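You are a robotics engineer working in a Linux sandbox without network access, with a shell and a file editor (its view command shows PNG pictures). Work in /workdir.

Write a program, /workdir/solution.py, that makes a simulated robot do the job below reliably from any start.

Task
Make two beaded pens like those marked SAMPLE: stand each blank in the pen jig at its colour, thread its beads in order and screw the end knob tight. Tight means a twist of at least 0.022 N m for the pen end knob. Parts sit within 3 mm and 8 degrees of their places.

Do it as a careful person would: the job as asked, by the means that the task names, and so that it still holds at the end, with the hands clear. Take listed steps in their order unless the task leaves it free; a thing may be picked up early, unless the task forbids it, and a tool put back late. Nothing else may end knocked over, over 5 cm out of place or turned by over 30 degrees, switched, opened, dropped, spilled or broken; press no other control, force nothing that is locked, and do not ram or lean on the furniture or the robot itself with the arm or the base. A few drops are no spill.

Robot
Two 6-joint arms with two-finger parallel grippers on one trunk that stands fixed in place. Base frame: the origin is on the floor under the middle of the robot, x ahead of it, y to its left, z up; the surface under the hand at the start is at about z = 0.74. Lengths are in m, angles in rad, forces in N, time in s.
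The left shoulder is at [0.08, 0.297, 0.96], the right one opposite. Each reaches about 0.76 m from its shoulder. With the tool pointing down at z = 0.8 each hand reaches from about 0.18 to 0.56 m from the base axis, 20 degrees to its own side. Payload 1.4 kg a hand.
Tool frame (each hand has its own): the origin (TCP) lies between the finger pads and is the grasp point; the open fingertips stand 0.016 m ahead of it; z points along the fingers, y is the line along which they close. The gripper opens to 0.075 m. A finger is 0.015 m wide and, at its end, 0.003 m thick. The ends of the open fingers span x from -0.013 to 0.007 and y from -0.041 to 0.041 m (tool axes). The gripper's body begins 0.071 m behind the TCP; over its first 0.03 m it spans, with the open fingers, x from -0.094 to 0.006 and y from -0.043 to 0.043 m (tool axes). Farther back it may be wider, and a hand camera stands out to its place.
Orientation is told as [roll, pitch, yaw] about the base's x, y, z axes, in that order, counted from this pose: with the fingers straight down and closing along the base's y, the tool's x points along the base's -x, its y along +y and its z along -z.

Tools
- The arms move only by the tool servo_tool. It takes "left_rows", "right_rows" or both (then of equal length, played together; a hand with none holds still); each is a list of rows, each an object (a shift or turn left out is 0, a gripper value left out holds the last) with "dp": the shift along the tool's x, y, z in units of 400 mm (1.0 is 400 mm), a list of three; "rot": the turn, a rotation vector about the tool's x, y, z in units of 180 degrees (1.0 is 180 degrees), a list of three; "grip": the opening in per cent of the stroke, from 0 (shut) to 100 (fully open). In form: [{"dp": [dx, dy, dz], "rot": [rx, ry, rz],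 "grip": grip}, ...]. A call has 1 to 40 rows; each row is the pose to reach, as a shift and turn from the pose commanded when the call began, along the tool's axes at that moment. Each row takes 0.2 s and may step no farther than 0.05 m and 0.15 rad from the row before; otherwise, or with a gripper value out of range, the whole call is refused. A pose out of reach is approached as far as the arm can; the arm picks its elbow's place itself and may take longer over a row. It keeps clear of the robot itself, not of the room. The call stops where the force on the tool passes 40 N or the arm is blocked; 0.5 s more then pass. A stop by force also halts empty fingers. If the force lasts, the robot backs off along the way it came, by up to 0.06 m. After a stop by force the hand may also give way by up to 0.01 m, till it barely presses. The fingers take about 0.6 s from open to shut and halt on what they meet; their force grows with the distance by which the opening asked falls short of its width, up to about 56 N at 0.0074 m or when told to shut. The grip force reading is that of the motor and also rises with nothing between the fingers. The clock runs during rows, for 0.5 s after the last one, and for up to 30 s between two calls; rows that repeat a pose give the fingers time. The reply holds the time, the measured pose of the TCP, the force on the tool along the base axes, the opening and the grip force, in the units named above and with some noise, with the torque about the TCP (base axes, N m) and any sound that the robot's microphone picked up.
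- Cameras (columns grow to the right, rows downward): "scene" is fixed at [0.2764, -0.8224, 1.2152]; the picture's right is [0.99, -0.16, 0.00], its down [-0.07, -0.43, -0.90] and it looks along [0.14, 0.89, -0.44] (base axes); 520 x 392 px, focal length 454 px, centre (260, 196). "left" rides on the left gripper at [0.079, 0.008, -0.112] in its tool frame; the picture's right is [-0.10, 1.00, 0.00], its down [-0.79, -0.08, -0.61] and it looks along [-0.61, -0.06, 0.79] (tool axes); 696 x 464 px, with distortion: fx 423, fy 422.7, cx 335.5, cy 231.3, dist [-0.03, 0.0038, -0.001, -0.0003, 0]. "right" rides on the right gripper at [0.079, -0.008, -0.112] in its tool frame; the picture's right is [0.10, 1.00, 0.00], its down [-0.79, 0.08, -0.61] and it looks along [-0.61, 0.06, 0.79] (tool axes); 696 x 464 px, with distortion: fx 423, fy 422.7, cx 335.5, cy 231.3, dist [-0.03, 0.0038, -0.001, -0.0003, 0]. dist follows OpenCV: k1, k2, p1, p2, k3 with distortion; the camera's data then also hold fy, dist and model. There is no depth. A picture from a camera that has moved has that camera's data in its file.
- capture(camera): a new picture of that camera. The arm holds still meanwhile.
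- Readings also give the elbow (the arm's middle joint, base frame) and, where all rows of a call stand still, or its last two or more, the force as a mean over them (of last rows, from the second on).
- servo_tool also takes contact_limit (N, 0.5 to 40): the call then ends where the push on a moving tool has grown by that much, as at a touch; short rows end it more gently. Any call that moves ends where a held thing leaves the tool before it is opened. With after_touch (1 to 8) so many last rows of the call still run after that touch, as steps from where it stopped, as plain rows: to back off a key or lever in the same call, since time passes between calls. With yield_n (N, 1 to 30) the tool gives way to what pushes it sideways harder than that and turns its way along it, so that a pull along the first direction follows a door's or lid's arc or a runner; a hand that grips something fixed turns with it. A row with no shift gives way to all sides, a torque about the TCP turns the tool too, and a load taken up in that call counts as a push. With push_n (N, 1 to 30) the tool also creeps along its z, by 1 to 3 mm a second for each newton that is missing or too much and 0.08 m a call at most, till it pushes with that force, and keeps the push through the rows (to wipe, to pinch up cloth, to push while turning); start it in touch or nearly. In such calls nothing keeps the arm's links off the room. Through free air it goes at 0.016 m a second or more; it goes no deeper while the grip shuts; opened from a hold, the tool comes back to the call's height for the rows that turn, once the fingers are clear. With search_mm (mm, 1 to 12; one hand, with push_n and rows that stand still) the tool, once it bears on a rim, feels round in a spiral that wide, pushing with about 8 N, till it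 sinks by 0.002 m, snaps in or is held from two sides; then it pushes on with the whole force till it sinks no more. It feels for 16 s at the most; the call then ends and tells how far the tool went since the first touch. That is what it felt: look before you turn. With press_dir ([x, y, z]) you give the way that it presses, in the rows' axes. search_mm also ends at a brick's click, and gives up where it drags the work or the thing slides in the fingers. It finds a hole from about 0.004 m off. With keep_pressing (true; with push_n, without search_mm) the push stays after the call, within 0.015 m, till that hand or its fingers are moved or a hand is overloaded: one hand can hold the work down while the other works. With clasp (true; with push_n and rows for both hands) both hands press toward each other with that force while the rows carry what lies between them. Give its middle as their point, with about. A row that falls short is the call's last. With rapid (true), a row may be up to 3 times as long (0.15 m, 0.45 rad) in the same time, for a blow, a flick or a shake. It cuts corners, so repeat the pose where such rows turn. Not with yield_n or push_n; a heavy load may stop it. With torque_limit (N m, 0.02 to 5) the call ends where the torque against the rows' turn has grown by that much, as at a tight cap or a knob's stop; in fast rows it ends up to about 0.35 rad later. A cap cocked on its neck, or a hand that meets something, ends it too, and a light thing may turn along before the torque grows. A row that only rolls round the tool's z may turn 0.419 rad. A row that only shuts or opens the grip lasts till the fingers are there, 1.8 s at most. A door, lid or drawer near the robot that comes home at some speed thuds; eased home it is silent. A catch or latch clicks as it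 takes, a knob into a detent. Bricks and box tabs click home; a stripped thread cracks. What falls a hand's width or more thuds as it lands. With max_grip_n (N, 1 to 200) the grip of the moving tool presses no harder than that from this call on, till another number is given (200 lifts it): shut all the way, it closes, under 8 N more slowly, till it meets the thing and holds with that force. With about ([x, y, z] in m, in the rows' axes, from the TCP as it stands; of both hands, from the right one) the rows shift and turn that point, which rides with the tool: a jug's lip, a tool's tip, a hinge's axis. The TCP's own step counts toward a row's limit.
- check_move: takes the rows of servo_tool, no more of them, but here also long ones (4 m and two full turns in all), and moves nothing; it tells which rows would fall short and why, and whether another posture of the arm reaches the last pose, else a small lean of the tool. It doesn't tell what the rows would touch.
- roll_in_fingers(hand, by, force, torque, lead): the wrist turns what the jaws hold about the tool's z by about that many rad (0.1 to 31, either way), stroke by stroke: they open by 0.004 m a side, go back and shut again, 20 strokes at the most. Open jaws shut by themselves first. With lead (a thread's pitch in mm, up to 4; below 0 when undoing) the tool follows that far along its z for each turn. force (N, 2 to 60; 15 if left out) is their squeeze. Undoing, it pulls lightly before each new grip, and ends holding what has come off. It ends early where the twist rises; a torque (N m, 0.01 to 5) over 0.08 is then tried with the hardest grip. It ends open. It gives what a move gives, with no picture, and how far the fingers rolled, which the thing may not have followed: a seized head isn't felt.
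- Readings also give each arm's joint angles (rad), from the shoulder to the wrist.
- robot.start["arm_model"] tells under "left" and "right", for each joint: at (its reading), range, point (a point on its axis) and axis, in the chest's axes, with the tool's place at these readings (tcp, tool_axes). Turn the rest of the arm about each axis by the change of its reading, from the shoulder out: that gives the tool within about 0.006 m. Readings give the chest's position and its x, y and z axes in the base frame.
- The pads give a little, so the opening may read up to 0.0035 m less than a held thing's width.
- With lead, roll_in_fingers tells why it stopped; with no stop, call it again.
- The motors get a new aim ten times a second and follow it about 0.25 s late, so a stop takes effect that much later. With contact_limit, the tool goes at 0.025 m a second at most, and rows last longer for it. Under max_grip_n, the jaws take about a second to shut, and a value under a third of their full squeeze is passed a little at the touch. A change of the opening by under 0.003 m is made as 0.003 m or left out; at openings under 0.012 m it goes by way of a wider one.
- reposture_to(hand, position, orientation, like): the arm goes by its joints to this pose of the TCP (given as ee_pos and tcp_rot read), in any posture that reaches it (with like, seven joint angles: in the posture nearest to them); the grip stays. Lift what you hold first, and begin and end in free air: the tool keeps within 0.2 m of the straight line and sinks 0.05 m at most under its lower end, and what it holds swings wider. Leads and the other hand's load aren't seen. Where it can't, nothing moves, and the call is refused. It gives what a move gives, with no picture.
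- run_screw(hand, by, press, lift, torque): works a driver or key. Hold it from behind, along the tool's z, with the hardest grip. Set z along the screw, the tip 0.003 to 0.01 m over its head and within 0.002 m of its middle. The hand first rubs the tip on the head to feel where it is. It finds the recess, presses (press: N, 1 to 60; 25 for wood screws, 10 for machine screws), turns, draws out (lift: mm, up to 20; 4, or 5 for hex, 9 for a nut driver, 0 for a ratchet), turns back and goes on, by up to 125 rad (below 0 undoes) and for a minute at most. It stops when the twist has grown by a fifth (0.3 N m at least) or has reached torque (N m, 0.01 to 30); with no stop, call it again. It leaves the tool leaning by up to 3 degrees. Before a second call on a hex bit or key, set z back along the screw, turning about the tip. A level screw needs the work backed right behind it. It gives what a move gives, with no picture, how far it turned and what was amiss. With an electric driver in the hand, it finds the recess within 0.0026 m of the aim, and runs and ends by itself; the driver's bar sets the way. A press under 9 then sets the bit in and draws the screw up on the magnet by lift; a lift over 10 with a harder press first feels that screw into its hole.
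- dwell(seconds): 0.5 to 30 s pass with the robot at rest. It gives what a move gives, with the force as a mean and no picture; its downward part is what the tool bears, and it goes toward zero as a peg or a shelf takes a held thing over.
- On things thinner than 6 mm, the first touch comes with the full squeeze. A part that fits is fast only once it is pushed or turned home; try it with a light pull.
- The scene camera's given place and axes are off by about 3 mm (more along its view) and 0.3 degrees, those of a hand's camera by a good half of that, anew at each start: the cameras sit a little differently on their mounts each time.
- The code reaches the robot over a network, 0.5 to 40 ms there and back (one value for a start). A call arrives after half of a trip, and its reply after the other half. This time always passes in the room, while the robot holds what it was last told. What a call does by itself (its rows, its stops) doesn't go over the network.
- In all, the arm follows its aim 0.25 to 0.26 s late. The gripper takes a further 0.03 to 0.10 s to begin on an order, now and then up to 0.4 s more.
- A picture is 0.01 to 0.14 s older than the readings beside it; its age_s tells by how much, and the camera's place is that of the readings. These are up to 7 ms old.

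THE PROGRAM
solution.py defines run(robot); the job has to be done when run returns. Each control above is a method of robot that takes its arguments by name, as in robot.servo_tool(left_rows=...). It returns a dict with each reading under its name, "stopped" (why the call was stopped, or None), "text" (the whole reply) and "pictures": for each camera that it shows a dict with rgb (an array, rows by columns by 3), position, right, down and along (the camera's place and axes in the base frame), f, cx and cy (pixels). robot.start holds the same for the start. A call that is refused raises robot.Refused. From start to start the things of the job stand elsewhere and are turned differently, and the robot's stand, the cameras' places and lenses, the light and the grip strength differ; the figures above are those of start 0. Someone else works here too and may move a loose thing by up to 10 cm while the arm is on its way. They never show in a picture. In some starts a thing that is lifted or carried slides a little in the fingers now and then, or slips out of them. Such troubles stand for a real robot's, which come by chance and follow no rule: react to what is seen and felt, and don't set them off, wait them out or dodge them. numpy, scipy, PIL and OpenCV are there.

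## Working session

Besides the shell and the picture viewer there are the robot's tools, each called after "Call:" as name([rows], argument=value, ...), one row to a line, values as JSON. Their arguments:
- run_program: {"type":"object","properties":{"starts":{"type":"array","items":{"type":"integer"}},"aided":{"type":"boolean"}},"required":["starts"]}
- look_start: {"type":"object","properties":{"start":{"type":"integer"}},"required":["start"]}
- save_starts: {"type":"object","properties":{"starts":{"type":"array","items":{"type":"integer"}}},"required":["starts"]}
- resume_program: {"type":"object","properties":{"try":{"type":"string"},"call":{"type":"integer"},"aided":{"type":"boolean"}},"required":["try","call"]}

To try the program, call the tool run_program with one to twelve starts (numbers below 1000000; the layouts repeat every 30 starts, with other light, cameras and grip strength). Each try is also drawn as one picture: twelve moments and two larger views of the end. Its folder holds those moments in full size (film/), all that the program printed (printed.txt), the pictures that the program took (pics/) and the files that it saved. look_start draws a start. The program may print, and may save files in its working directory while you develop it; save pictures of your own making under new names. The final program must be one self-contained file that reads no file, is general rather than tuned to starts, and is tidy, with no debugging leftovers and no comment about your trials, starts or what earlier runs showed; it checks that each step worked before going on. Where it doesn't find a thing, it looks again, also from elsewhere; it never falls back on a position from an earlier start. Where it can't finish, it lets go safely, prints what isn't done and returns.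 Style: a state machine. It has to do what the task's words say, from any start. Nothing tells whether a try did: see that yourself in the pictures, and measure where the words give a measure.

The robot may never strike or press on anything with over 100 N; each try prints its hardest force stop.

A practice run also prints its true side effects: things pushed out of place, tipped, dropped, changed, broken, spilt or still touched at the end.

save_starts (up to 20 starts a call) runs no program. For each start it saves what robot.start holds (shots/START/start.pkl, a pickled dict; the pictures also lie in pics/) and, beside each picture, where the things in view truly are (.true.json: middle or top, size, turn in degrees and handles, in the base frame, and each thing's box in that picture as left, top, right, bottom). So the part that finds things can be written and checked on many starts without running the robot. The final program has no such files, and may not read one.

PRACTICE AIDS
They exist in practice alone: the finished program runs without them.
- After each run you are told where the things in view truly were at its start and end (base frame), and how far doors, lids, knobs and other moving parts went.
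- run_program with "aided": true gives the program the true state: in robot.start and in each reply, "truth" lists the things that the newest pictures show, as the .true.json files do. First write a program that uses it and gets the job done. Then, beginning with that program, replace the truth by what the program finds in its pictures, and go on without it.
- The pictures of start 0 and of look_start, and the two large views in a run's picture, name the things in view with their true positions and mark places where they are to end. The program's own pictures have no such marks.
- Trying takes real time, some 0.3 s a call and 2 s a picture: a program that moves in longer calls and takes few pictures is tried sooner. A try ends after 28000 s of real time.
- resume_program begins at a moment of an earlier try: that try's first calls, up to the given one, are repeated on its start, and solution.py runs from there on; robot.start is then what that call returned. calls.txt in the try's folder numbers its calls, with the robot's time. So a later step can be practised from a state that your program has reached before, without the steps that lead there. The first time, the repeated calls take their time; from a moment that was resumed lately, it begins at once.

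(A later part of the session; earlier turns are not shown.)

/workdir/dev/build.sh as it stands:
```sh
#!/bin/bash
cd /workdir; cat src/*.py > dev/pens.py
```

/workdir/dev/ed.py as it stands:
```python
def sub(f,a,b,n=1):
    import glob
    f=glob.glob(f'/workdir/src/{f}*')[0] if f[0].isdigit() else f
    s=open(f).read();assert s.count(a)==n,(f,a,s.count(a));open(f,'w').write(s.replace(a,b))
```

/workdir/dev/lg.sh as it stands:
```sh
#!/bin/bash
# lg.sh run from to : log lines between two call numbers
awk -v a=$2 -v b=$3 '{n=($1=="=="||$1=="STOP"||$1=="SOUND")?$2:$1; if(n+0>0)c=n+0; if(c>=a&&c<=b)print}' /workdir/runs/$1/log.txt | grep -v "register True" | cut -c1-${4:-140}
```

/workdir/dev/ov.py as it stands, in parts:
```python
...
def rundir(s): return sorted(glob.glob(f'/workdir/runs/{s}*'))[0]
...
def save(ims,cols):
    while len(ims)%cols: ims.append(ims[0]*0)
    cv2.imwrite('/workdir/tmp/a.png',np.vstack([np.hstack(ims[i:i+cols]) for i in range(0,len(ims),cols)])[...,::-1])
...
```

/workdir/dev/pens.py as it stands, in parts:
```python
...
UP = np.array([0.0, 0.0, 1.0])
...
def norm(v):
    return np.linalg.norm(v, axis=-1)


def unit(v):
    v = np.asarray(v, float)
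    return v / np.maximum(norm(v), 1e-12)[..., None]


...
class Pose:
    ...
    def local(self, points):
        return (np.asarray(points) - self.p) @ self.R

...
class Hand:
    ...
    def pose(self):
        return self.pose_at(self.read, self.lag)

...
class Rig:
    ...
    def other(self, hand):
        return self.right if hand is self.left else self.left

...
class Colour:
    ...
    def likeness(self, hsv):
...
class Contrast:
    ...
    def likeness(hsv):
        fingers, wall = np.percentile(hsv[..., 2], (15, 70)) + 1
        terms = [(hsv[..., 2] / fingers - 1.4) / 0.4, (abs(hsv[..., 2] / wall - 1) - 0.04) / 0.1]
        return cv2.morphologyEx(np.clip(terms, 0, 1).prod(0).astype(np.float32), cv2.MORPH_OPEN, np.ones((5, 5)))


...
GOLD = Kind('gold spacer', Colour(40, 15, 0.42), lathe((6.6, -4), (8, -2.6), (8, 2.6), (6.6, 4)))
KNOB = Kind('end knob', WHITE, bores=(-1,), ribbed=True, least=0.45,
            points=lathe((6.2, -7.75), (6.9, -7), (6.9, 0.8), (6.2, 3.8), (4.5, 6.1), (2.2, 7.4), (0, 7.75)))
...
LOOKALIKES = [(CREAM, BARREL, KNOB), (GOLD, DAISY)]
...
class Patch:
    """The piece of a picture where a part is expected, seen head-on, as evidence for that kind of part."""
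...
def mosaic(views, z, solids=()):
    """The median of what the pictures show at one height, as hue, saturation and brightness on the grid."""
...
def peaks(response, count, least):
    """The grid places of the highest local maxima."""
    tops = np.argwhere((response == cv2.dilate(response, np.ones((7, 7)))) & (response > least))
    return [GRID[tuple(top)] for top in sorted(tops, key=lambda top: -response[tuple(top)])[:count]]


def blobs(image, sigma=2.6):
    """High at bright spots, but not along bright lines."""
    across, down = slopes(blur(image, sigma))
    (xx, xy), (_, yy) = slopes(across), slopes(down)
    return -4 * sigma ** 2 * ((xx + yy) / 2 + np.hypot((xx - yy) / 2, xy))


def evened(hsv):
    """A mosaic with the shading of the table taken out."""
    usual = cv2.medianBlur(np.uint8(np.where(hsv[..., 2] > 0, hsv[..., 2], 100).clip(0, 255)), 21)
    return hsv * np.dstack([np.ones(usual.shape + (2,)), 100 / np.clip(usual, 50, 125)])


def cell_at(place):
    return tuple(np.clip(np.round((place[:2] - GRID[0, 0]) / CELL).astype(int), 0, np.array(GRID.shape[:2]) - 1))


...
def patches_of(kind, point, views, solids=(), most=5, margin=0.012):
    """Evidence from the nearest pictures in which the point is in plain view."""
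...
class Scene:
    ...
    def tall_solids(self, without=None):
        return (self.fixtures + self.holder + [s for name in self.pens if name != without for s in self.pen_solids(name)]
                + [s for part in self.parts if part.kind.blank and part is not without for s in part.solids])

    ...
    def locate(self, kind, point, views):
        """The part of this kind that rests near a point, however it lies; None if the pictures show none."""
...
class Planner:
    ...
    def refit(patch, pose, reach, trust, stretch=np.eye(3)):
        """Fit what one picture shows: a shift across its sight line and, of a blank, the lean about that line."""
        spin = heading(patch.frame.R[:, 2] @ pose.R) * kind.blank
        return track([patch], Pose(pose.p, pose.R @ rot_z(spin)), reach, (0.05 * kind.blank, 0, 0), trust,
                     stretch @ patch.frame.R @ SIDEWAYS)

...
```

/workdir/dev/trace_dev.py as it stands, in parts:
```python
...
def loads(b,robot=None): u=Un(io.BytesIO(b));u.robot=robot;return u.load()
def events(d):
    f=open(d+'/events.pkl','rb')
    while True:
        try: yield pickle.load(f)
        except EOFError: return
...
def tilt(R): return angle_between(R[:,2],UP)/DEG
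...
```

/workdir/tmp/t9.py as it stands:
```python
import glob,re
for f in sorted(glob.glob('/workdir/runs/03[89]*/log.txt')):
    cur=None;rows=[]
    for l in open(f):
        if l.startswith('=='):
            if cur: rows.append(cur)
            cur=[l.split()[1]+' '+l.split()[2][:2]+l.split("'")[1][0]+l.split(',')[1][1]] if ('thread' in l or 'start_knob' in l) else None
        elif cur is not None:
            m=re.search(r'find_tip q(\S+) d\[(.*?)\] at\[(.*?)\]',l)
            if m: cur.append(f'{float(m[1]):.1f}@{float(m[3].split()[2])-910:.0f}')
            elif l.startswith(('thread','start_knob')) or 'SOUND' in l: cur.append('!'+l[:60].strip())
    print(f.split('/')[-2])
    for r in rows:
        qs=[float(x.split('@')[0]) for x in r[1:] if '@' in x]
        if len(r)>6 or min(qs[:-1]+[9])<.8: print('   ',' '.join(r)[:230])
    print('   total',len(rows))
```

```bash
cd /workdir && sed -i 's/if len(r)>6 or min(qs\[:-1\]+\[9\])<.8:/if len(r)<=6 and qs[-1]<.9:/' tmp/t9.py; python tmp/t9.py | grep -v total; sh dev/lg.sh 039_start65 505 600 150; rm -f tmp/a.png; python dev/ov.py 6 find_tip 039_start65:540-600; cat tmp/tscene.txt | cut -c1-260
```

```text
038_start60
038_start67
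    661 tht4 1.5@-2 1.3@-2 0.8@-2
039_start61
    590 tht4 1.6@-1 1.6@-2 0.6@-2
039_start62
    360 thp4 1.1@-2 1.0@-3 0.6@-3
    595 tht4 0.9@-2 1.0@-2 0.9@-2 0.7@-2
039_start63
    720 stp5 1.4@-2 1.3@-1 1.3@-1 0.8@-1
039_start65
    349 thp4 1.3@-2 1.5@-2 0.8@-2
039_start70
    574 tht4 0.9@-2 1.0@-2 0.5@-2
039_start76
    1075 stt5 1.0@0 1.0@-0 1.0@0 1.0@0 0.8@0
039_start78
    472 tht4 1.6@-3 1.4@-4 0.8@-4
039_start97
   509 locate gold spacer None
   509 locate yellow daisy None
== 509 inspect ('teal', 3) t633 real716
   515 locate gold spacer None
   515 locate yellow daisy None
   521 locate gold spacer q0.73 at[576.  345.3 744.4] tilt0 e[  80.   399.3 -109.6] T1
   521 locate yellow daisy None
== 521 pick ('teal', 3) t646 real727
   grasp left 10/40 g14 z4>-37/40
   524 follow_loose d[ 0.4 -1.5  0. ] e[  80.4  397.8 -109.6] T1
   525 settle n1 miss[ 1.9 -0.6  0.2]
   526 follow_loose d[ 0.1 -0.9 -0.7] e[  80.2  398.4 -110.3] T1
   530 settle n4 miss[ 0.2  0.  -0.9]
   531 follow_loose d[7.7 1.8 7.5] e[  87.8  400.2 -102.7] T1
   533 settle n2 miss[ 0.4 -0.5 -0.1]
   534 follow_loose d[-1.1 -0.2 -4.6] e[  86.8  400.  -107.3] T1
   536 settle n2 miss[ 0.3 -0.3  0.5]
   537 follow_loose d[1.5 0.3 1.8] e[  88.2  400.3 -105.6] T1
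   538 grip 15.9 F15.0 z750.2
   540 follow_held n1 q0.70 seen0.63 loc[-0.1 -0.2 11.8] tilt1.5 e[ 82.9 399.  -66.6] T1
== 540 thread ('teal', 3) t665 real743
   547 settle n2 miss[-1.1  1.9 -5.5]
   549 follow_held n2 q0.73 seen0.65 loc[-0.1 -0.4 11.8] tilt0.7 e[  1.8 -68.7  37.4] T1
   549 find_tip q0.66 d[-0.4  3.1 -5.2] at[ 497.8 -121.4  904.8] foot[-1.  -1.3 12.6]
   554 follow_held n2 q0.74 seen0.63 loc[-0.1  0.6 12. ] tilt0.7 e[  2.6 -68.1  36.6] T1
   554 find_tip q1.35 d[ 9.  -4.6  2.1] at[ 507.2 -129.1  912.1] foot[-9.6  7.   4.4]
   560 settle n6 miss[-0.2 -0.3 -0.2]
   562 follow_held n2 q0.76 seen0.64 loc[-0.8  0.1 11.6] tilt0.2 e[ 11.8 -75.8  36.1] T1
   562 find_tip q1.21 d[ 4.  -4.7 -0.9] at[ 511.2 -133.8  911.2] foot[-4.3  3.9  4.9]
   566 settle n4 miss[-0.  -0.3  0.8]
   568 follow_held n2 q0.90 seen0.61 loc[-1.1  0.5 11.2] tilt0.2 e[ 16.5 -80.   35.9] T1
   568 find_tip q1.37 d[ 0.4 -0.3  0.6] at[ 511.6 -134.1  911.7] foot[-0.3  0.3  4.2]
   571 follow_held n2 q0.86 seen0.62 loc[-1.1  0.6 11.2] tilt1.7 e[ 19.  -81.9  35.2] T1
   571 find_tip q1.31 d[0.4 0.  0. ] at[ 512.  -134.1  911.7] foot[ 2.1 -1.9  3.5]
   574 settle n2 miss[-2.8  1.9 -7.8]
   576 follow_held n2 q0.83 seen0.62 loc[-1.1  0.1 11. ] tilt1.2 e[ 13.3 -78.6  36.9] T1
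   576 find_tip q1.42 d[-1.   1.3  2. ] at[ 510.5 -132.8  912. ] foot[-2.4  0.4  5. ]
   579 settle n3 miss[-0.4 -0.   0.4]
   581 follow_held n2 q0.84 seen0.62 loc[-1.3  0.4 10.7] tilt0.2 e[ 15.2 -78.9  36.2] T1
   581 find_tip q1.25 d[ 1.  -0.9 -0.5] at[ 511.6 -133.7  911.5] foot[-1.4  1.   4.8]
   584 settle n3 miss[0.2 0.3 0.4]
   586 follow_held n2 q0.91 seen0.59 loc[-1.8  0.4 10.6] tilt0.3 e[ 17.  -79.4  35.9] T1
   586 find_tip q1.36 d[-0.   0.1 -0.1] at[ 511.5 -133.6  911.4] foot[0.6 0.1 4.4]
   589 follow_held n2 q0.94 seen0.60 loc[-1.8  0.6 10.6] tilt1.7 e[ 19.4 -81.4  34.8] T1
   589 find_tip q1.37 d[ 0. -0.  0.] at[ 511.6 -133.6  911.4] foot[ 2.9 -1.9  3.4]
   592 settle n2 miss[-2.1  1.6 -5.6]
   594 follow_held n2 q0.84 seen0.62 loc[-2.   0.7 10.6] tilt1.0 e[ 14.5 -77.9  38.8] T1
   594 find_tip q1.16 d[-0.9  0.3 -5.1] at[ 510.6 -133.3  904.9] foot[-1.2  1.3 13.8]
   598 settle n1 miss[ 0.2 -0.   0.1]
   598 settle n4 miss[ 0.2 -0.   7.8] RAISED
   600 follow_held n2 q0.84 seen0.63 loc[-2.1  0.3 10.8] tilt0.2 e[ 16.5 -80.4  36.2] T1
   600 find_tip q1.05 d[ 0.8 -0.7 -1.5] at[ 511.5 -134.   903.4] foot[ 0.2 -0.5 12.6]
```

View /workdir/tmp/a.png

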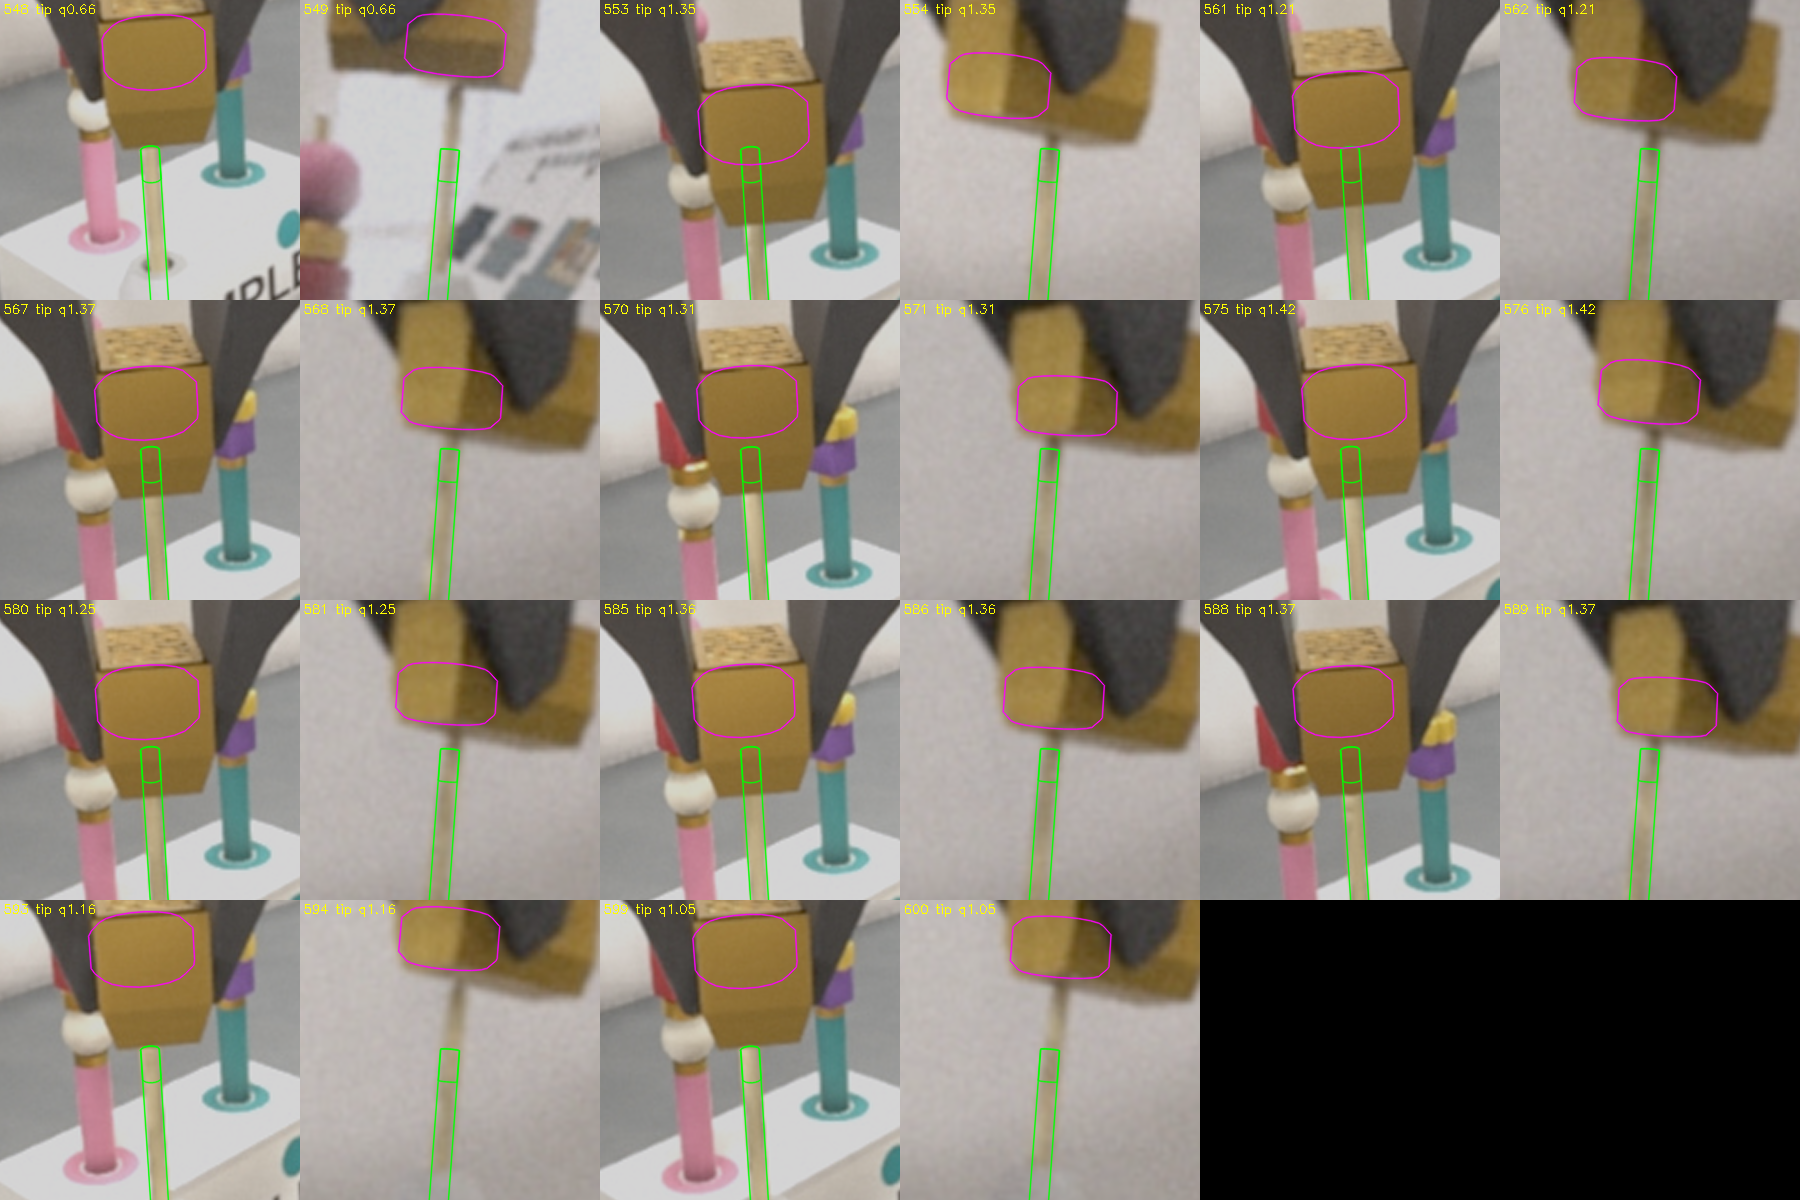

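```bash
cd /workdir && sh dev/lg.sh 039_start65 470 510 150; cat > tmp/t10.py <<'EOF'
import glob,re,collections,numpy as np
T=collections.defaultdict(list);F=collections.defaultdict(list)
for f in sorted(glob.glob('/workdir/runs/03[3-9]*/log.txt')):
    for l in open(f):
        m=re.search(r'(\d+) locate (\w+ \w+) q(\S+) at\[(.*?)\] tilt(\d+) (?:e\[(.*?)\]|-)',l)
        if m:
            e=np.linalg.norm([float(x) for x in re.findall(r'-?\d+\.\d*',m[6])]) if m[6] else 99
            (T if e<10 else F)[m[2]].append((float(m[3]),f.split('/')[-2][2:].replace('_start','/')+':'+m[1]))
for k in T: print(k,len(T[k]),'true',sorted(T[k])[:4],'med',np.median([x[0] for x in T[k]]),'\n     false',sorted(F[k])[::-1][:6])
EOF
python tmp/t10.py; cat tmp/tscene.txt | cut -c1-260
```

```text
   470 follow_loose d[ 0.3 -0.3 -0.1] e[0.6 1.5 0.6] T0
   471 grip 14.2 F15.1 z752.3
   473 follow_held n1 q0.72 seen0.70 loc[ 0.9  1.4 10.3] tilt0.9 e[1.4 2.2 1.7] T1
== 473 thread ('teal', 2) t592 real680
   479 settle n1 miss[ 0.4 -1.4  2.8]
   481 follow_held n2 q1.38 seen0.56 loc[ 2.2 -0.  10.1] tilt0.3 e[ 3.7  0.7 -2.6] T0
   481 find_tip q1.65 d[ 2.7  0.  -3. ] at[ 500.9 -124.4  907. ] foot[-2.9 -3.1 18.4]
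   485 settle n4 miss[-0.  -0.4 -0.3]
   487 follow_held n2 q1.45 seen0.58 loc[ 2.3 -0.   9.8] tilt0.3 e[ 2.9  0.2 -2.3] T0
   487 find_tip q1.51 d[-0.5  0.1 -1.7] at[ 500.4 -124.4  905.4] foot[ 0.2 -0.6  5. ]
   490 follow_held n2 q1.22 seen0.55 loc[ 2.3 -0.   9.7] tilt0.2 e[ 2.6  0.1 -1.1] T0
   490 find_tip q1.62 d[-0.3 -0.4  0. ] at[ 500.1 -124.8  905.4] foot[ 0.4 -0.1 -7. ]
   495 shows_part teal 2 True
== 495 inspect ('teal', 3) t614 real702
   503 locate gold spacer None
   503 locate yellow daisy None
   509 locate gold spacer None
   509 locate yellow daisy None
== 509 inspect ('teal', 3) t633 real716
cream ball 19 true [(1.53, '9/62:157'), (1.79, '5/31:123'), (1.81, '5/31:452'), (1.82, '5/31:119')] med 1.99 
     false [(1.27, '9/76:498'), (1.26, '9/62:490'), (1.25, '9/62:502'), (1.2, '9/61:488'), (1.16, '9/97:681'), (1.15, '9/70:471')]
purple cube 21 true [(1.4, '9/62:398'), (1.49, '5/33:402'), (1.53, '9/62:392'), (1.68, '5/33:425')] med 1.87 
     false []
yellow daisy 15 true [(1.28, '5/35:520'), (1.49, '9/65:420'), (1.83, '9/62:449'), (1.83, '9/78:260')] med 1.93 
     false [(1.18, '9/78:412'), (1.14, '9/78:574'), (1.13, '5/35:169'), (1.12, '9/63:198'), (1.11, '5/33:152'), (1.1, '5/35:672')]
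white barrel 22 true [(1.1, '9/78:347'), (1.2, '9/76:504'), (1.23, '9/65:463'), (1.31, '9/76:498')] med 1.505 
     false [(0.99, '5/31:119'), (0.94, '5/31:448'), (0.82, '9/78:1218'), (0.82, '9/78:1198'), (0.82, '9/76:1314'), (0.81, '9/61:148')]
gold spacer 50 true [(1.04, '5/48:409'), (1.05, '8/60:560'), (1.2, '9/76:562'), (1.34, '9/76:556')] med 1.915 
     false [(1.05, '8/67:511'), (1.01, '9/61:440'), (0.99, '8/60:451'), (0.95, '9/62:449'), (0.84, '5/48:225'), (0.81, '9/78:260')]
green ball 19 true [(1.04, '5/37:597'), (1.04, '5/37:652'), (1.31, '8/67:63'), (1.87, '9/97:63')] med 2.19 
     false []
red book 16 true [(1.38, '9/65:243'), (1.4, '5/35:212'), (1.42, '5/35:208'), (1.42, '9/65:237')] med 1.9899999999999998 
     false []
pink ball 13 true [(2.0, '5/31:605'), (2.16, '9/62:348'), (2.18, '5/37:408'), (2.19, '5/35:706')] med 2.2 
     false []
end knob 44 true [(0.76, '8/60:873'), (0.77, '9/61:707'), (0.82, '9/78:1117'), (0.89, '5/48:493')] med 1.185 
     false [(1.39, '9/63:503'), (1.35, '9/76:504'), (1.27, '5/33:780'), (1.26, '5/31:448'), (1.24, '9/76:498'), (1.21, '8/67:553')]
```

```bash
cd /workdir && cat dev/why.py | head -30; cat > tmp/t11.py <<'EOF'
import sys;sys.path.insert(0,'/workdir/dev')
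from ov import *
job,_=loads(open(glob.glob('/workdir/runs/039_start65/ck/495_*')[0],'rb').read())
for p in job.scene.parts: print(p.kind.name,p.pose.p*1e3,round(p.quality,2),p.checked)
EOF
python tmp/t11.py; grep -n "^==\|^[a-z_]*:" runs/039_start65/log.txt | cut -c1-70 | head -60; grep -i "gold" runs/039_start65/*.txt | grep -v "^runs/039_start65/log" | head; cat tmp/tscene.txt | cut -c1-260
```

```text
import sys;sys.path.insert(0,'/workdir/dev')
from ov import *
def job_at(run,ck):
    class R: Refused=KeyError
    return loads(open(glob.glob(rundir(run)+'/ck/'+ck+'*')[0],'rb').read(),R())[0]
def report(rig,scene,hand,q,gap,tag):
    other=rig.other(hand);theirs=other.spheres(other.told,other.gap,True);sp=hand.spheres(q,gap,True);space=scene.space()
    d=space.distances(sp);i,j=np.unravel_index(d.argmin(),d.shape);p=hand.pose_at(q)
    print(tag,hand.name,'tcp',p.p*1e3,'yaw%.0f pitch%.0f'%(heading(ahead(p.R))/DEG,math.atan2(p.R[:,2]@ahead(p.R),-p.R[2,2])/DEG),'q',q/DEG,'clear%.1f'%(space.clearance(sp)*1e3),'sphere',i-len(sp),sp[i]*1e3,'solid',space.solids[j]*1e3,'sep%.1f'%(separation(sp,theirs)*1e3))
def dry():
    def send(s,paths,gaps=None,**o):
        for h,p in paths.items():
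            h.told=p[-1].copy();h.read=h.told.copy()
            if gaps and gaps.get(h): h.gap=gaps[h]
    Rig.send=send;Rig.playable=lambda s,h,p:len(p)
blue ball [428.2 217.3 757.1] 2.32 False
green ball [603.5  31.7 745.3] 2.2 False
orange cube [ 458.6 -321.6  753. ] 1.54 False
end knob [397.1 131.2 756.4] 1.43 False
end knob [483.3 191.3 755.5] 1.27 False
cream ball [ 414.2 -273.9  748.3] 0.86 False
yellow daisy [596.7 344.5 750. ] 0.77 False
gold spacer [600.8 404.6 745.8] 0.76 False
yellow daisy [580.4 404.2 744.4] 0.75 False
gold spacer [576.6 344.3 745. ] 0.74 False
end knob [719.8 481.7 747.5] 0.6 False
end knob [719.1 462.2 747.4] 0.58 False
end knob [513.5 461.5 747.7] 0.51 False
1:== 0 survey None t0 real0
12:== 57 inspect ('pink', -1) t80 real206
14:== 65 pick ('pink', -1) t97 real217
23:== 80 stand ('pink', -1) t120 real235
33:== 99 inspect ('teal', -1) t139 real257
35:== 107 pick ('teal', -1) t149 real263
46:== 125 stand ('teal', -1) t176 real284
59:== 148 inspect ('pink', 0) t199 real314
63:== 157 pick ('pink', 0) t211 real324
72:== 169 thread ('pink', 0) t225 real336
85:== 189 inspect ('pink', 1) t245 real359
88:== 197 pick ('pink', 1) t260 real370
97:== 208 thread ('pink', 1) t275 real383
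110:== 229 inspect ('pink', 2) t296 real408
113:== 243 pick ('pink', 2) t318 real425
122:== 255 thread ('pink', 2) t330 real435
139:== 283 inspect ('pink', 3) t360 real470
142:== 291 pick ('pink', 3) t374 real478
151:== 305 thread ('pink', 3) t390 real490
164:== 327 inspect ('pink', 4) t413 real516
166:== 335 pick ('pink', 4) t424 real524
175:== 349 thread ('pink', 4) t443 real538
188:== 370 inspect ('teal', 0) t463 real564
190:== 378 pick ('teal', 0) t473 real571
199:== 391 thread ('teal', 0) t491 real587
212:== 412 inspect ('teal', 1) t513 real613
215:== 420 pick ('teal', 1) t528 real623
224:== 433 thread ('teal', 1) t546 real638
237:== 455 inspect ('teal', 2) t569 real663
241:== 463 pick ('teal', 2) t581 real671
250:== 473 thread ('teal', 2) t592 real680
263:== 495 inspect ('teal', 3) t614 real702
268:== 509 inspect ('teal', 3) t633 real716
273:== 521 pick ('teal', 3) t646 real727
286:== 540 thread ('teal', 3) t665 real743
385:thread: the gold spacer does not go on the rod
386:== 683 recover ('teal', 3) t818 real1002
387:== 684 thread ('teal', 3) t819 real1003
483:thread: the gold spacer does not go on the rod
484:== 850 recover ('teal', 3) t996 real1276
485:== 851 set_down ('teal', 3) t997 real1277
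487:== 860 inspect ('teal', 3) t1012 real1289
490:== 868 pick ('teal', 3) t1023 real1296
497:pick: the gold spacer is no longer where it was
498:== 878 recover ('teal', 3) t1034 real1304
500:== 888 survey ('teal', 3) t1049 real1314
502:== 933 inspect ('teal', 3) t1085 real1362
507:== 947 inspect ('teal', 3) t1123 real1382
512:== 959 inspect ('teal', 3) t1135 real1392
515:== 967 pick ('teal', 3) t1147 real1399
524:== 979 thread ('teal', 3) t1160 real1410
537:== 1000 inspect ('teal', 4) t1181 real1434
539:== 1008 pick ('teal', 4) t1193 real1442
548:== 1021 thread ('teal', 4) t1208 real1452
610:== 1119 inspect ('pink', 5) t1306 real1562
614:== 1127 pick ('pink', 5) t1318 real1569
623:== 1142 start_knob ('pink', 5) t1339 real1585
645:== 1185 tighten ('pink', 6) t1387 real1650
651:== 1216 inspect ('teal', 5) t1437 real1732
655:== 1223 pick ('teal', 5) t1446 real1739
runs/039_start65/printed.txt:thread: the gold spacer does not go on the rod
runs/039_start65/printed.txt:thread: the gold spacer does not go on the rod
runs/039_start65/printed.txt:pick: the gold spacer is no longer where it was
```

```bash
cd /workdir && sed -n 502,516p runs/039_start65/log.txt | cut -c1-150; sed -n 1,12p runs/039_start65/log.txt | cut -c1-250;  cat tmp/tscene.txt | cut -c1-260; ps aux | grep tscene | head -2
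```

```text
== 933 inspect ('teal', 3) t1085 real1362
   941 locate gold spacer None
   941 locate yellow daisy None
   947 locate gold spacer None
   947 locate yellow daisy None
== 947 inspect ('teal', 3) t1123 real1382
   953 locate gold spacer None
   953 locate yellow daisy None
   959 locate gold spacer None
   959 locate yellow daisy None
== 959 inspect ('teal', 3) t1135 real1392
   967 locate gold spacer q1.99 at[ 416.2 -276.1  743.8] tilt0 e[ 0.2 -0.1 -0.2] T0
   967 locate yellow daisy q1.05 at[ 415.8 -276.   743.1] tilt0 e[ -84.2 -148.  -110.9] T2
== 967 pick ('teal', 3) t1147 real1399
   grasp right 0/25 g14 z4>22/25
== 0 survey None t0 real0
   43 find_loose None
   51 read_sample cream ball gold spacer red book gold spacer pink ball
   57 read_sample purple cube yellow daisy white barrel gold spacer green ball
   grasp left -30/40 g14 z1>-37/40
   grasp right 71/25 g14 z5>22/25
   grasp right 40/25 g14 z1>29/25
   grasp right 10/40 g14 z4>22/40
   grasp right 0/25 g14 z1>29/25
   grasp left -29/-1 g14 z4>-81/90
   grasp right -32/42 g10 z3>29/20
== 57 inspect ('pink', -1) t80 real206
agent    12251  0.0  0.0   4320  2676 ?        S    21:45   0:00 grep tscene
```

```bash
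cd /workdir && cat > tmp/t12.py <<'EOF'
import sys;sys.path.insert(0,'/workdir/dev')
from ov import *
ims=[]
for c,st,name,b,r in events(rundir('039_start65')):
    if name=='find_loose':
        sc,vs=loads(b)[0];p=np.array([.416,-.276,.744]);sc.holder=[];sc.boards=[]
        r=sc.locate(GOLD,p,vs);print(c,r and r.quality)
        low=mosaic(vs,RIM,sc.tall_solids());layers=[evened(l) for l in(low,mosaic(vs,TABLE+.006,sc.tall_solids()))]
        resp=np.max([blobs(GOLD.colour.likeness(l)) for l in layers],0);i,j=cell_at(p);print(resp[i-2:i+3,j-2:j+3].max(),[round(float(resp[cell_at(q)]),2) for q in peaks(resp,30,.1)]);print(layers[1][i,j-3:j+4]*[1,100,1])
        ps=patches_of(GOLD,p,vs,sc.tall_solids())
        ims+=[cv2.resize(np.uint8(np.clip(q.rgb*1.2,0,255)),(200,200)) for q in ps]+[cv2.resize(np.uint8(np.dstack([q.area[...,0]]*3)*255),(200,200)) for q in ps]
save(ims,10)
EOF
rm -f tmp/a.png; python tmp/t12.py
```

```text
43 1.2172837765267015
0.117924266 [1.28, 1.14, 0.88, 0.74, 0.7, 0.67, 0.61, 0.59, 0.51, 0.46, 0.44, 0.38, 0.33, 0.32, 0.31, 0.29, 0.28, 0.25, 0.22, 0.21, 0.17, 0.17, 0.16, 0.14, 0.14, 0.13, 0.12, 0.12, 0.12, 0.11]
[[ 34.4  19.6 138.4]
 [ 56.   10.2 166.6]
 [ 41.1  21.8 149.8]
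 [ 38.8  68.   70.3]
 [ 38.5  67.8  72.5]
 [ 43.1  12.1 146.2]
 [ 59.5   0.8 146.2]]
933 1.4083407195622144
0.16099961 [0.84, 0.72, 0.72, 0.71, 0.6, 0.44, 0.42, 0.37, 0.37, 0.37, 0.3, 0.3, 0.29, 0.24, 0.21, 0.21, 0.16, 0.16, 0.15, 0.15, 0.14, 0.13, 0.12, 0.12, 0.12, 0.11]
[[ 42.3  14.  150. ]
 [ 60.6   3.2 150.1]
 [ 53.5  56.1 100.2]
 [ 39.8  79.2  57.8]
 [ 41.2  53.5  89.3]
 [ 49.6   7.1 151. ]
 [ 46.5  24.6 148.9]]
```

View /workdir/tmp/a.png

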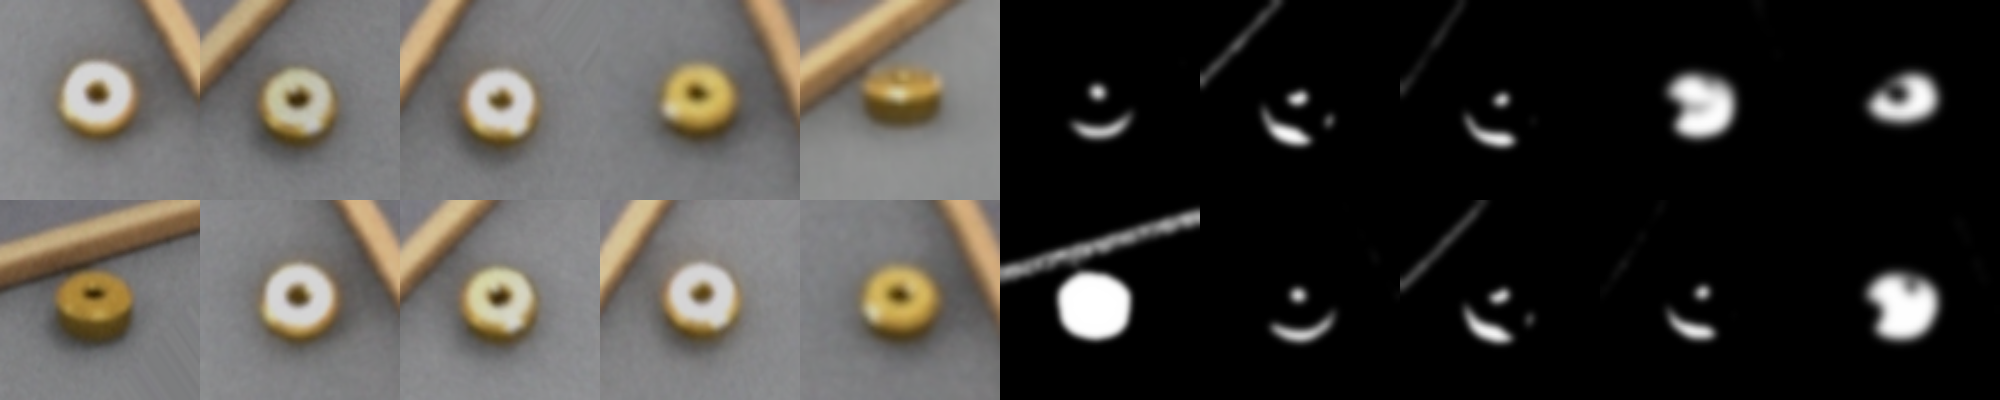

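```bash
cd /workdir && cat tmp/tscene.txt | cut -c1-260; python - <<'EOF'
import sys;sys.path.insert(0,'dev')
from ed import sub
sub('60','''        for part in sorted(filter(None, found), key=lambda part: -part.claim):
            if all(norm(part.pose.p - other.pose.p) > 0.012 for other in self.parts):
                self.parts.append(part)
''','''        found = distinct(found)
        glaring = [part for part in found if part.kind in LOOKALIKES[0] and part.quality < 1.3]
        self.parts += distinct(found + [self.locate(GOLD, part.pose.p, views) for part in glaring])       # it may mirror a lamp
''')
sub('60','''def mosaic(views''','''def distinct(parts):
    """Of several fits at one place only the likeliest."""
    kept = []
    for part in sorted(filter(None, parts), key=lambda part: -part.claim):
        if all(norm(part.pose.p - other.pose.p) > 0.012 for other in kept):
            kept.append(part)
    return kept


def mosaic(views''')
sub('60','quality > (0.45 + 0.4 * close if kind is KNOB else 0.7)','quality > (0.45 + 0.4 * close if kind is KNOB else 0.7 + 0.22 * close)')
EOF
sh dev/build.sh; sh dev/lg.sh 039_start97 700 730; rm -f tmp/a.png; python dev/ov.py 8 follow_held 039_start97:291-345
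```

```text
   700 settle n1 miss[-0.6  0.5 -1.1]
   702 follow_held n2 q1.43 seen0.51 loc[1.5 0.1 9.3] tilt0.1 e[ 2.6 -0.4  0.1] T0
   702 find_tip q1.74 d[ 2.2  0.8 -1.5] at[501.2 -76.5 908.5] foot[-3.   0.4 13.3]
   706 settle n4 miss[0.3 0.1 0.8]
   708 follow_held n2 q1.34 seen0.51 loc[1.7 0.1 9. ] tilt0.1 e[ 1.6 -0.3  0.3] T0
   708 find_tip q1.65 d[-1.   0.6 -0.1] at[500.3 -75.9 908.4] foot[ 1.1 -0.2  4.5]
   713 settle n5 miss[ 0.2 -0.3 -0.1]
   715 follow_held n2 q1.30 seen0.49 loc[1.8 0.1 8.9] tilt0.1 e[ 1.3 -0.3  0.4] T0
   715 find_tip q1.56 d[-0.3 -0.5 -0.9] at[499.9 -76.4 907.5] foot[0.3 0.2 4.4]
   718 follow_held n2 q0.98 seen0.48 loc[1.3 0.2 8.6] tilt0.3 e[ 1.7 -0.7  0.5] T0
   718 find_tip q1.69 d[-0.4  0.3  0. ] at[499.5 -76.  907.5] foot[ 0.2  0.4 -8.5]
   723 shows_part teal 2 False
```

View /workdir/tmp/a.png

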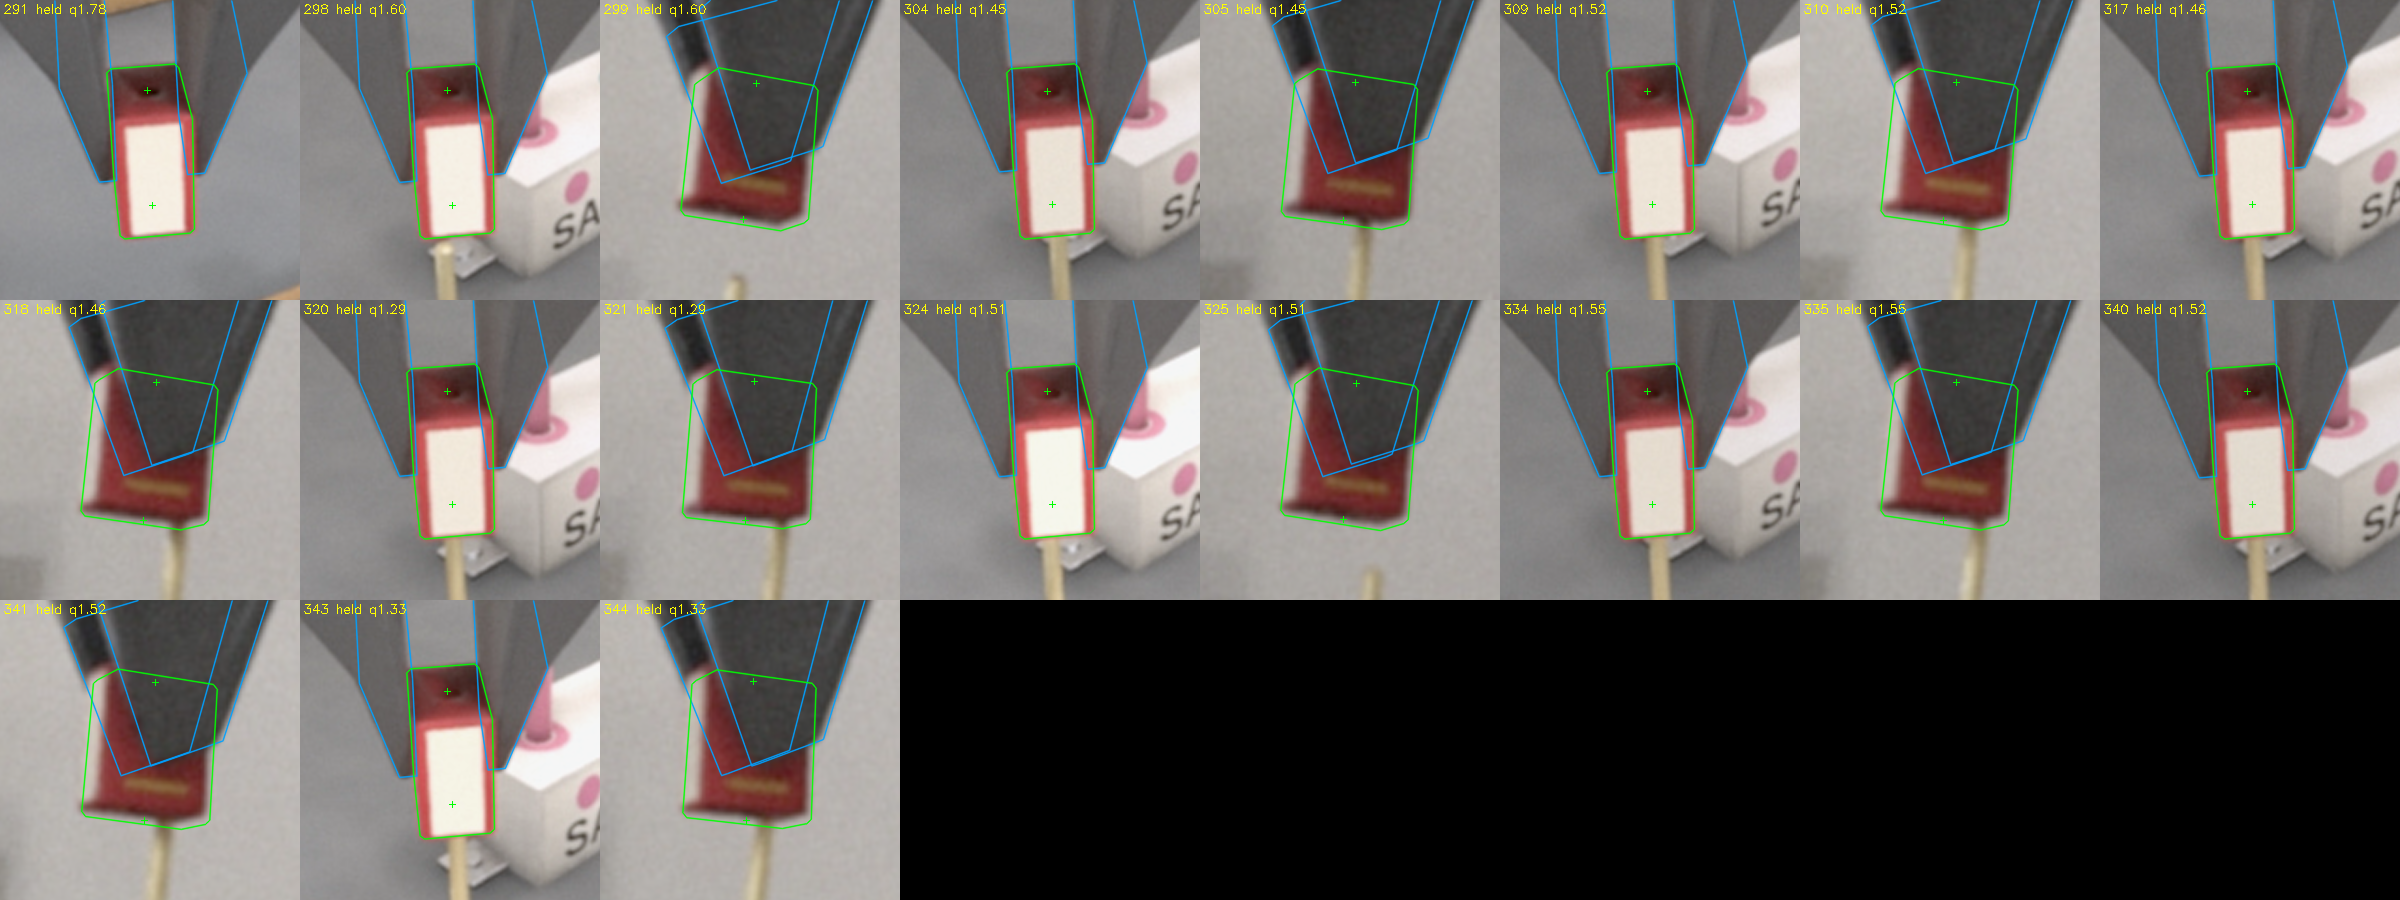

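```bash
cd /workdir && export OMP_NUM_THREADS=1 OPENBLAS_NUM_THREADS=1; cat > tmp/t13.py <<'EOF'
import sys;sys.path.insert(0,'/workdir/dev')
from ov import *
for d in sorted(glob.glob('/workdir/runs/03[589]_start*')):
    rows=collections.defaultdict(list)
    for c,st,name,b,r in events(d):
        if name=='follow_held' and (b'k:red book' in b or b'k:purple cube' in b):
            a=loads(b)[0];part,hand,vs=a[:3]
            if len(vs)<2 or not part.kind.square or len(rows[part.kind.name])>=5: continue
            e0=vs[1].camera.p.copy();p0=part.pose.p.copy()
            f=follow_held(part,hand,vs,a[3] if len(a)>3 else False);sh=(vs[1].camera.p-e0)*1e3
            side=unit(np.cross(hand.pose.p-e0,UP))
            rows[part.kind.name].append(f'{sh@side:4.1f}/{sh[2]:4.1f}/{norm(part.pose.p-p0)*1e3:.1f}')
    print(d[-2:],' | '.join(k[0]+' '+' '.join(v) for k,v in sorted(rows.items())))
EOF
python tmp/t13.py; python - <<'EOF'
import sys;sys.path.insert(0,'dev')
from ed import sub
sub('75','''        seen = refit(Patch(view, pose, side, hidden, 0.013 + 0.01 * kind.blank), pose, 0.006, 0.08, stretch).pose
''','''        shapes = [side] + [near_face(side, pose.local(view.camera.p))] * kind.square
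        fits = {shape: refit(Patch(view, pose, shape, hidden, 0.013 + 0.01 * kind.blank), pose, 0.006, 0.08, stretch) for shape in shapes}
        shape = max(fits, key=lambda shape: fits[shape].score)
        seen = fits[shape].pose
''')
sub('75','patches.append(Patch(view, pose, side, hidden, 0.011))','patches.append(Patch(view, pose, shape, hidden, 0.011))')
sub('75','''def follow_held(''','''def near_face(kind, eye):
    """The side of a square part that is turned to an eye, for when a pale side next to it does not show."""
    axis = abs(eye[:2]).argmax()
    return dataclasses.replace(kind, points=kind.points[kind.points[:, axis] * eye[axis] > 0], bores=())


def follow_held(''')
EOF
sh dev/build.sh; echo; python tmp/t13.py;  cat tmp/tscene.txt | cut -c1-260
```

```text
30 
31 p -0.6/-2.6/2.6 -0.4/-2.6/0.1 -0.6/-2.4/0.2 | r -0.1/-0.2/0.2 -0.2/-0.2/0.2 -0.0/ 0.0/0.1 -0.1/-0.1/0.1
33 p -2.9/-4.0/0.1 -2.9/-4.1/0.4 -3.0/-4.0/0.1 -2.9/-4.1/0.1 -3.1/-4.0/0.1 | r -0.2/-0.7/0.8 -0.1/-0.3/0.3  0.2/-0.8/0.6
35 p -0.7/-2.9/2.6 -0.9/-2.7/0.2 -0.8/-2.7/0.1 | r  0.1/-0.4/0.3  0.3/-0.8/0.6  1.5/-0.8/2.2  0.2/-0.2/2.4  0.6/-0.7/0.4
37 p  0.5/-0.9/1.0  0.1/-0.7/0.6 -0.1/-0.5/0.3 -0.1/-0.4/0.1 | r  1.0/-0.8/1.6  0.4/-0.5/0.8  0.0/-0.4/0.4 -0.2/-0.5/0.3
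48 p -0.9/-1.5/1.9 -0.3/-1.3/0.9  0.1/-1.0/0.5
60 p  2.9/-2.6/0.1  2.8/-2.3/0.1  1.1/-1.4/2.0 | r  0.4/-1.0/1.1  0.1/-0.6/0.3 -0.0/-0.4/0.4 -0.1/-0.3/0.1 -0.2/-0.4/0.1
67 p  0.4/-0.6/0.8 -0.1/-0.6/0.4 -0.1/-0.4/0.4 | r -0.8/-0.7/0.9 -0.3/-0.7/0.1 -0.4/-0.6/0.1
61 p -1.2/-1.2/2.2 -0.9/-0.5/1.2 -0.6/ 0.1/0.7 | r  0.0/-0.1/0.2 -0.1/-0.2/0.2 -0.1/-0.2/0.1 -0.1/-0.1/0.1
62 p  2.1/-0.2/0.4  1.2/-0.2/1.2  1.0/-0.6/0.8 | r  0.4/-0.7/0.9  0.0/-0.5/0.4 -0.0/-0.3/0.2
63 p -2.7/-3.5/0.5 -2.9/-3.5/0.1 -1.1/-2.0/2.5 | r -0.9/-0.6/1.3 -0.5/-0.2/0.7 -0.1/-0.2/0.4 -0.1/-0.1/0.1 -0.1/ 0.0/0.1
65 p -0.9/-0.7/1.3 -0.4/-0.4/0.7 -0.4/ 0.1/0.6 | r  4.3/ 1.1/0.2  0.6/-1.0/0.6 -0.2/ 0.1/1.1  0.3/-0.4/0.8
70 p  0.4/-0.8/1.0 -1.1/-1.2/3.4 -1.5/-1.2/0.1 -1.0/-1.4/0.0 -0.9/-0.9/1.2 | r -0.4/ 0.2/0.5 -0.1/ 0.1/0.3 -0.2/ 0.1/0.2
76 p -0.6/-0.4/0.5 -0.5/-0.7/0.2 -0.3/-0.6/0.2 | r  0.0/-0.9/0.5 -0.2/-0.8/0.3 -0.2/-0.5/0.2 -0.4/-0.7/0.1 -0.2/-0.5/0.1
78 p -1.4/-0.9/1.9 -0.8/-0.5/1.0 -0.5/-0.2/0.7 | r -0.1/-0.2/0.0 -0.0/-0.1/0.1 -0.2/-0.2/0.2
97 p  0.7/-1.0/1.4 -0.1/-1.0/0.4 -0.5/-0.9/0.3 -0.3/-0.8/0.2 -0.3/-0.8/0.2 | r -2.3/-1.2/0.1 -3.3/-1.4/1.8 -3.0/-1.4/0.1 -2.6/-1.1/0.4 -2.7/-1.3/0.2

30 
31 p -0.6/-2.6/2.6 -0.4/-2.6/0.1 -0.6/-2.4/0.2 | r -0.1/-0.2/0.2 -0.2/-0.2/0.2 -0.0/ 0.0/0.1 -0.1/-0.1/0.1
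33 p -2.9/-4.0/0.1 -8.0/-2.4/0.4 -8.1/-2.5/0.0 -8.0/-2.6/0.2 -7.9/-3.2/0.2 | r -0.9/ 0.7/0.3 -0.4/ 0.7/0.1  0.0/-0.2/0.4
35 p -0.7/-2.9/2.6 -0.9/-2.7/0.2 -5.2/-1.9/0.1 | r  0.1/-0.4/0.3  0.3/-0.8/0.6 -2.9/-0.7/2.2  0.2/-0.2/2.4  0.6/-0.7/0.4
37 p  8.1/ 0.6/0.2  7.2/ 0.6/0.2  6.8/ 0.8/0.3  6.6/ 0.7/0.1 | r  2.2/ 0.1/0.1  0.9/ 0.7/0.2  0.4/ 0.6/0.1 -0.0/ 0.1/0.2
48 p -3.6/-0.0/0.3 -1.4/ 0.4/1.3 -1.1/ 0.2/0.9
60 p  2.9/-2.6/0.1  2.8/-2.3/0.1  1.3/-0.3/1.7 | r  0.4/-1.0/1.1  8.7/ 1.1/0.2  8.3/ 1.1/0.1 -0.1/-0.3/0.1 -0.2/-0.4/0.1
67 p  0.4/-0.6/0.8  7.1/ 0.8/0.0 -0.1/-0.4/0.4 | r -0.8/-0.7/0.9 -0.3/-0.7/0.1 -0.5/-0.1/0.5
61 p  5.7/-0.2/0.4  6.5/ 0.3/0.4  7.1/ 0.7/0.2 | r  0.0/-0.1/0.2 -0.1/-0.2/0.2 -0.1/-0.2/0.1 -0.1/-0.1/0.1
62 p  0.8/ 1.2/1.8  0.8/ 1.2/1.8  0.8/ 0.3/1.2 | r  0.4/-0.7/0.9  0.0/-0.5/0.4 -0.0/-0.3/0.2
63 p -5.0/-0.9/0.5 -5.3/-1.7/0.1 -5.5/-2.1/0.4 | r -2.3/ 0.7/0.0 -1.3/ 0.7/0.2 -0.7/ 0.5/0.3 -0.4/ 0.6/0.1 -0.5/ 1.7/0.1
65 p  6.7/ 0.6/0.1  7.0/ 0.8/0.2  7.5/ 0.9/0.5 | r  4.3/ 1.1/0.2  0.6/-1.0/0.6 -0.2/ 0.1/1.1  0.3/-0.4/0.8
70 p  2.6/ 1.0/0.2  0.5/ 0.8/3.5  0.3/ 0.6/0.1  0.4/ 0.3/0.1  0.8/ 0.6/1.2 | r -0.4/ 0.2/0.5 -0.1/ 0.1/0.3 -0.2/ 0.1/0.2
76 p -0.6/-0.4/0.5 -0.5/-0.7/0.2 -0.3/-0.6/0.2 | r  2.3/ 1.2/0.1  1.7/ 0.8/0.0  1.7/ 1.2/0.0  1.4/ 0.8/0.1  1.0/ 0.7/0.5
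78 p  5.5/ 0.5/0.2  6.5/ 0.5/0.2  7.1/ 0.2/0.2 | r -0.1/-0.2/0.0 -0.0/-0.1/0.1 -0.2/-0.2/0.2
97 p  0.7/-1.0/1.4 -0.1/-1.0/0.4 -0.5/-0.9/0.3 -0.3/-0.8/0.2 -0.3/-0.8/0.2 | r  0.6/ 0.5/0.1 -0.2/-0.2/1.8 -0.0/-0.1/0.2  0.3/ 0.1/0.5  0.2/-0.0/0.2
```

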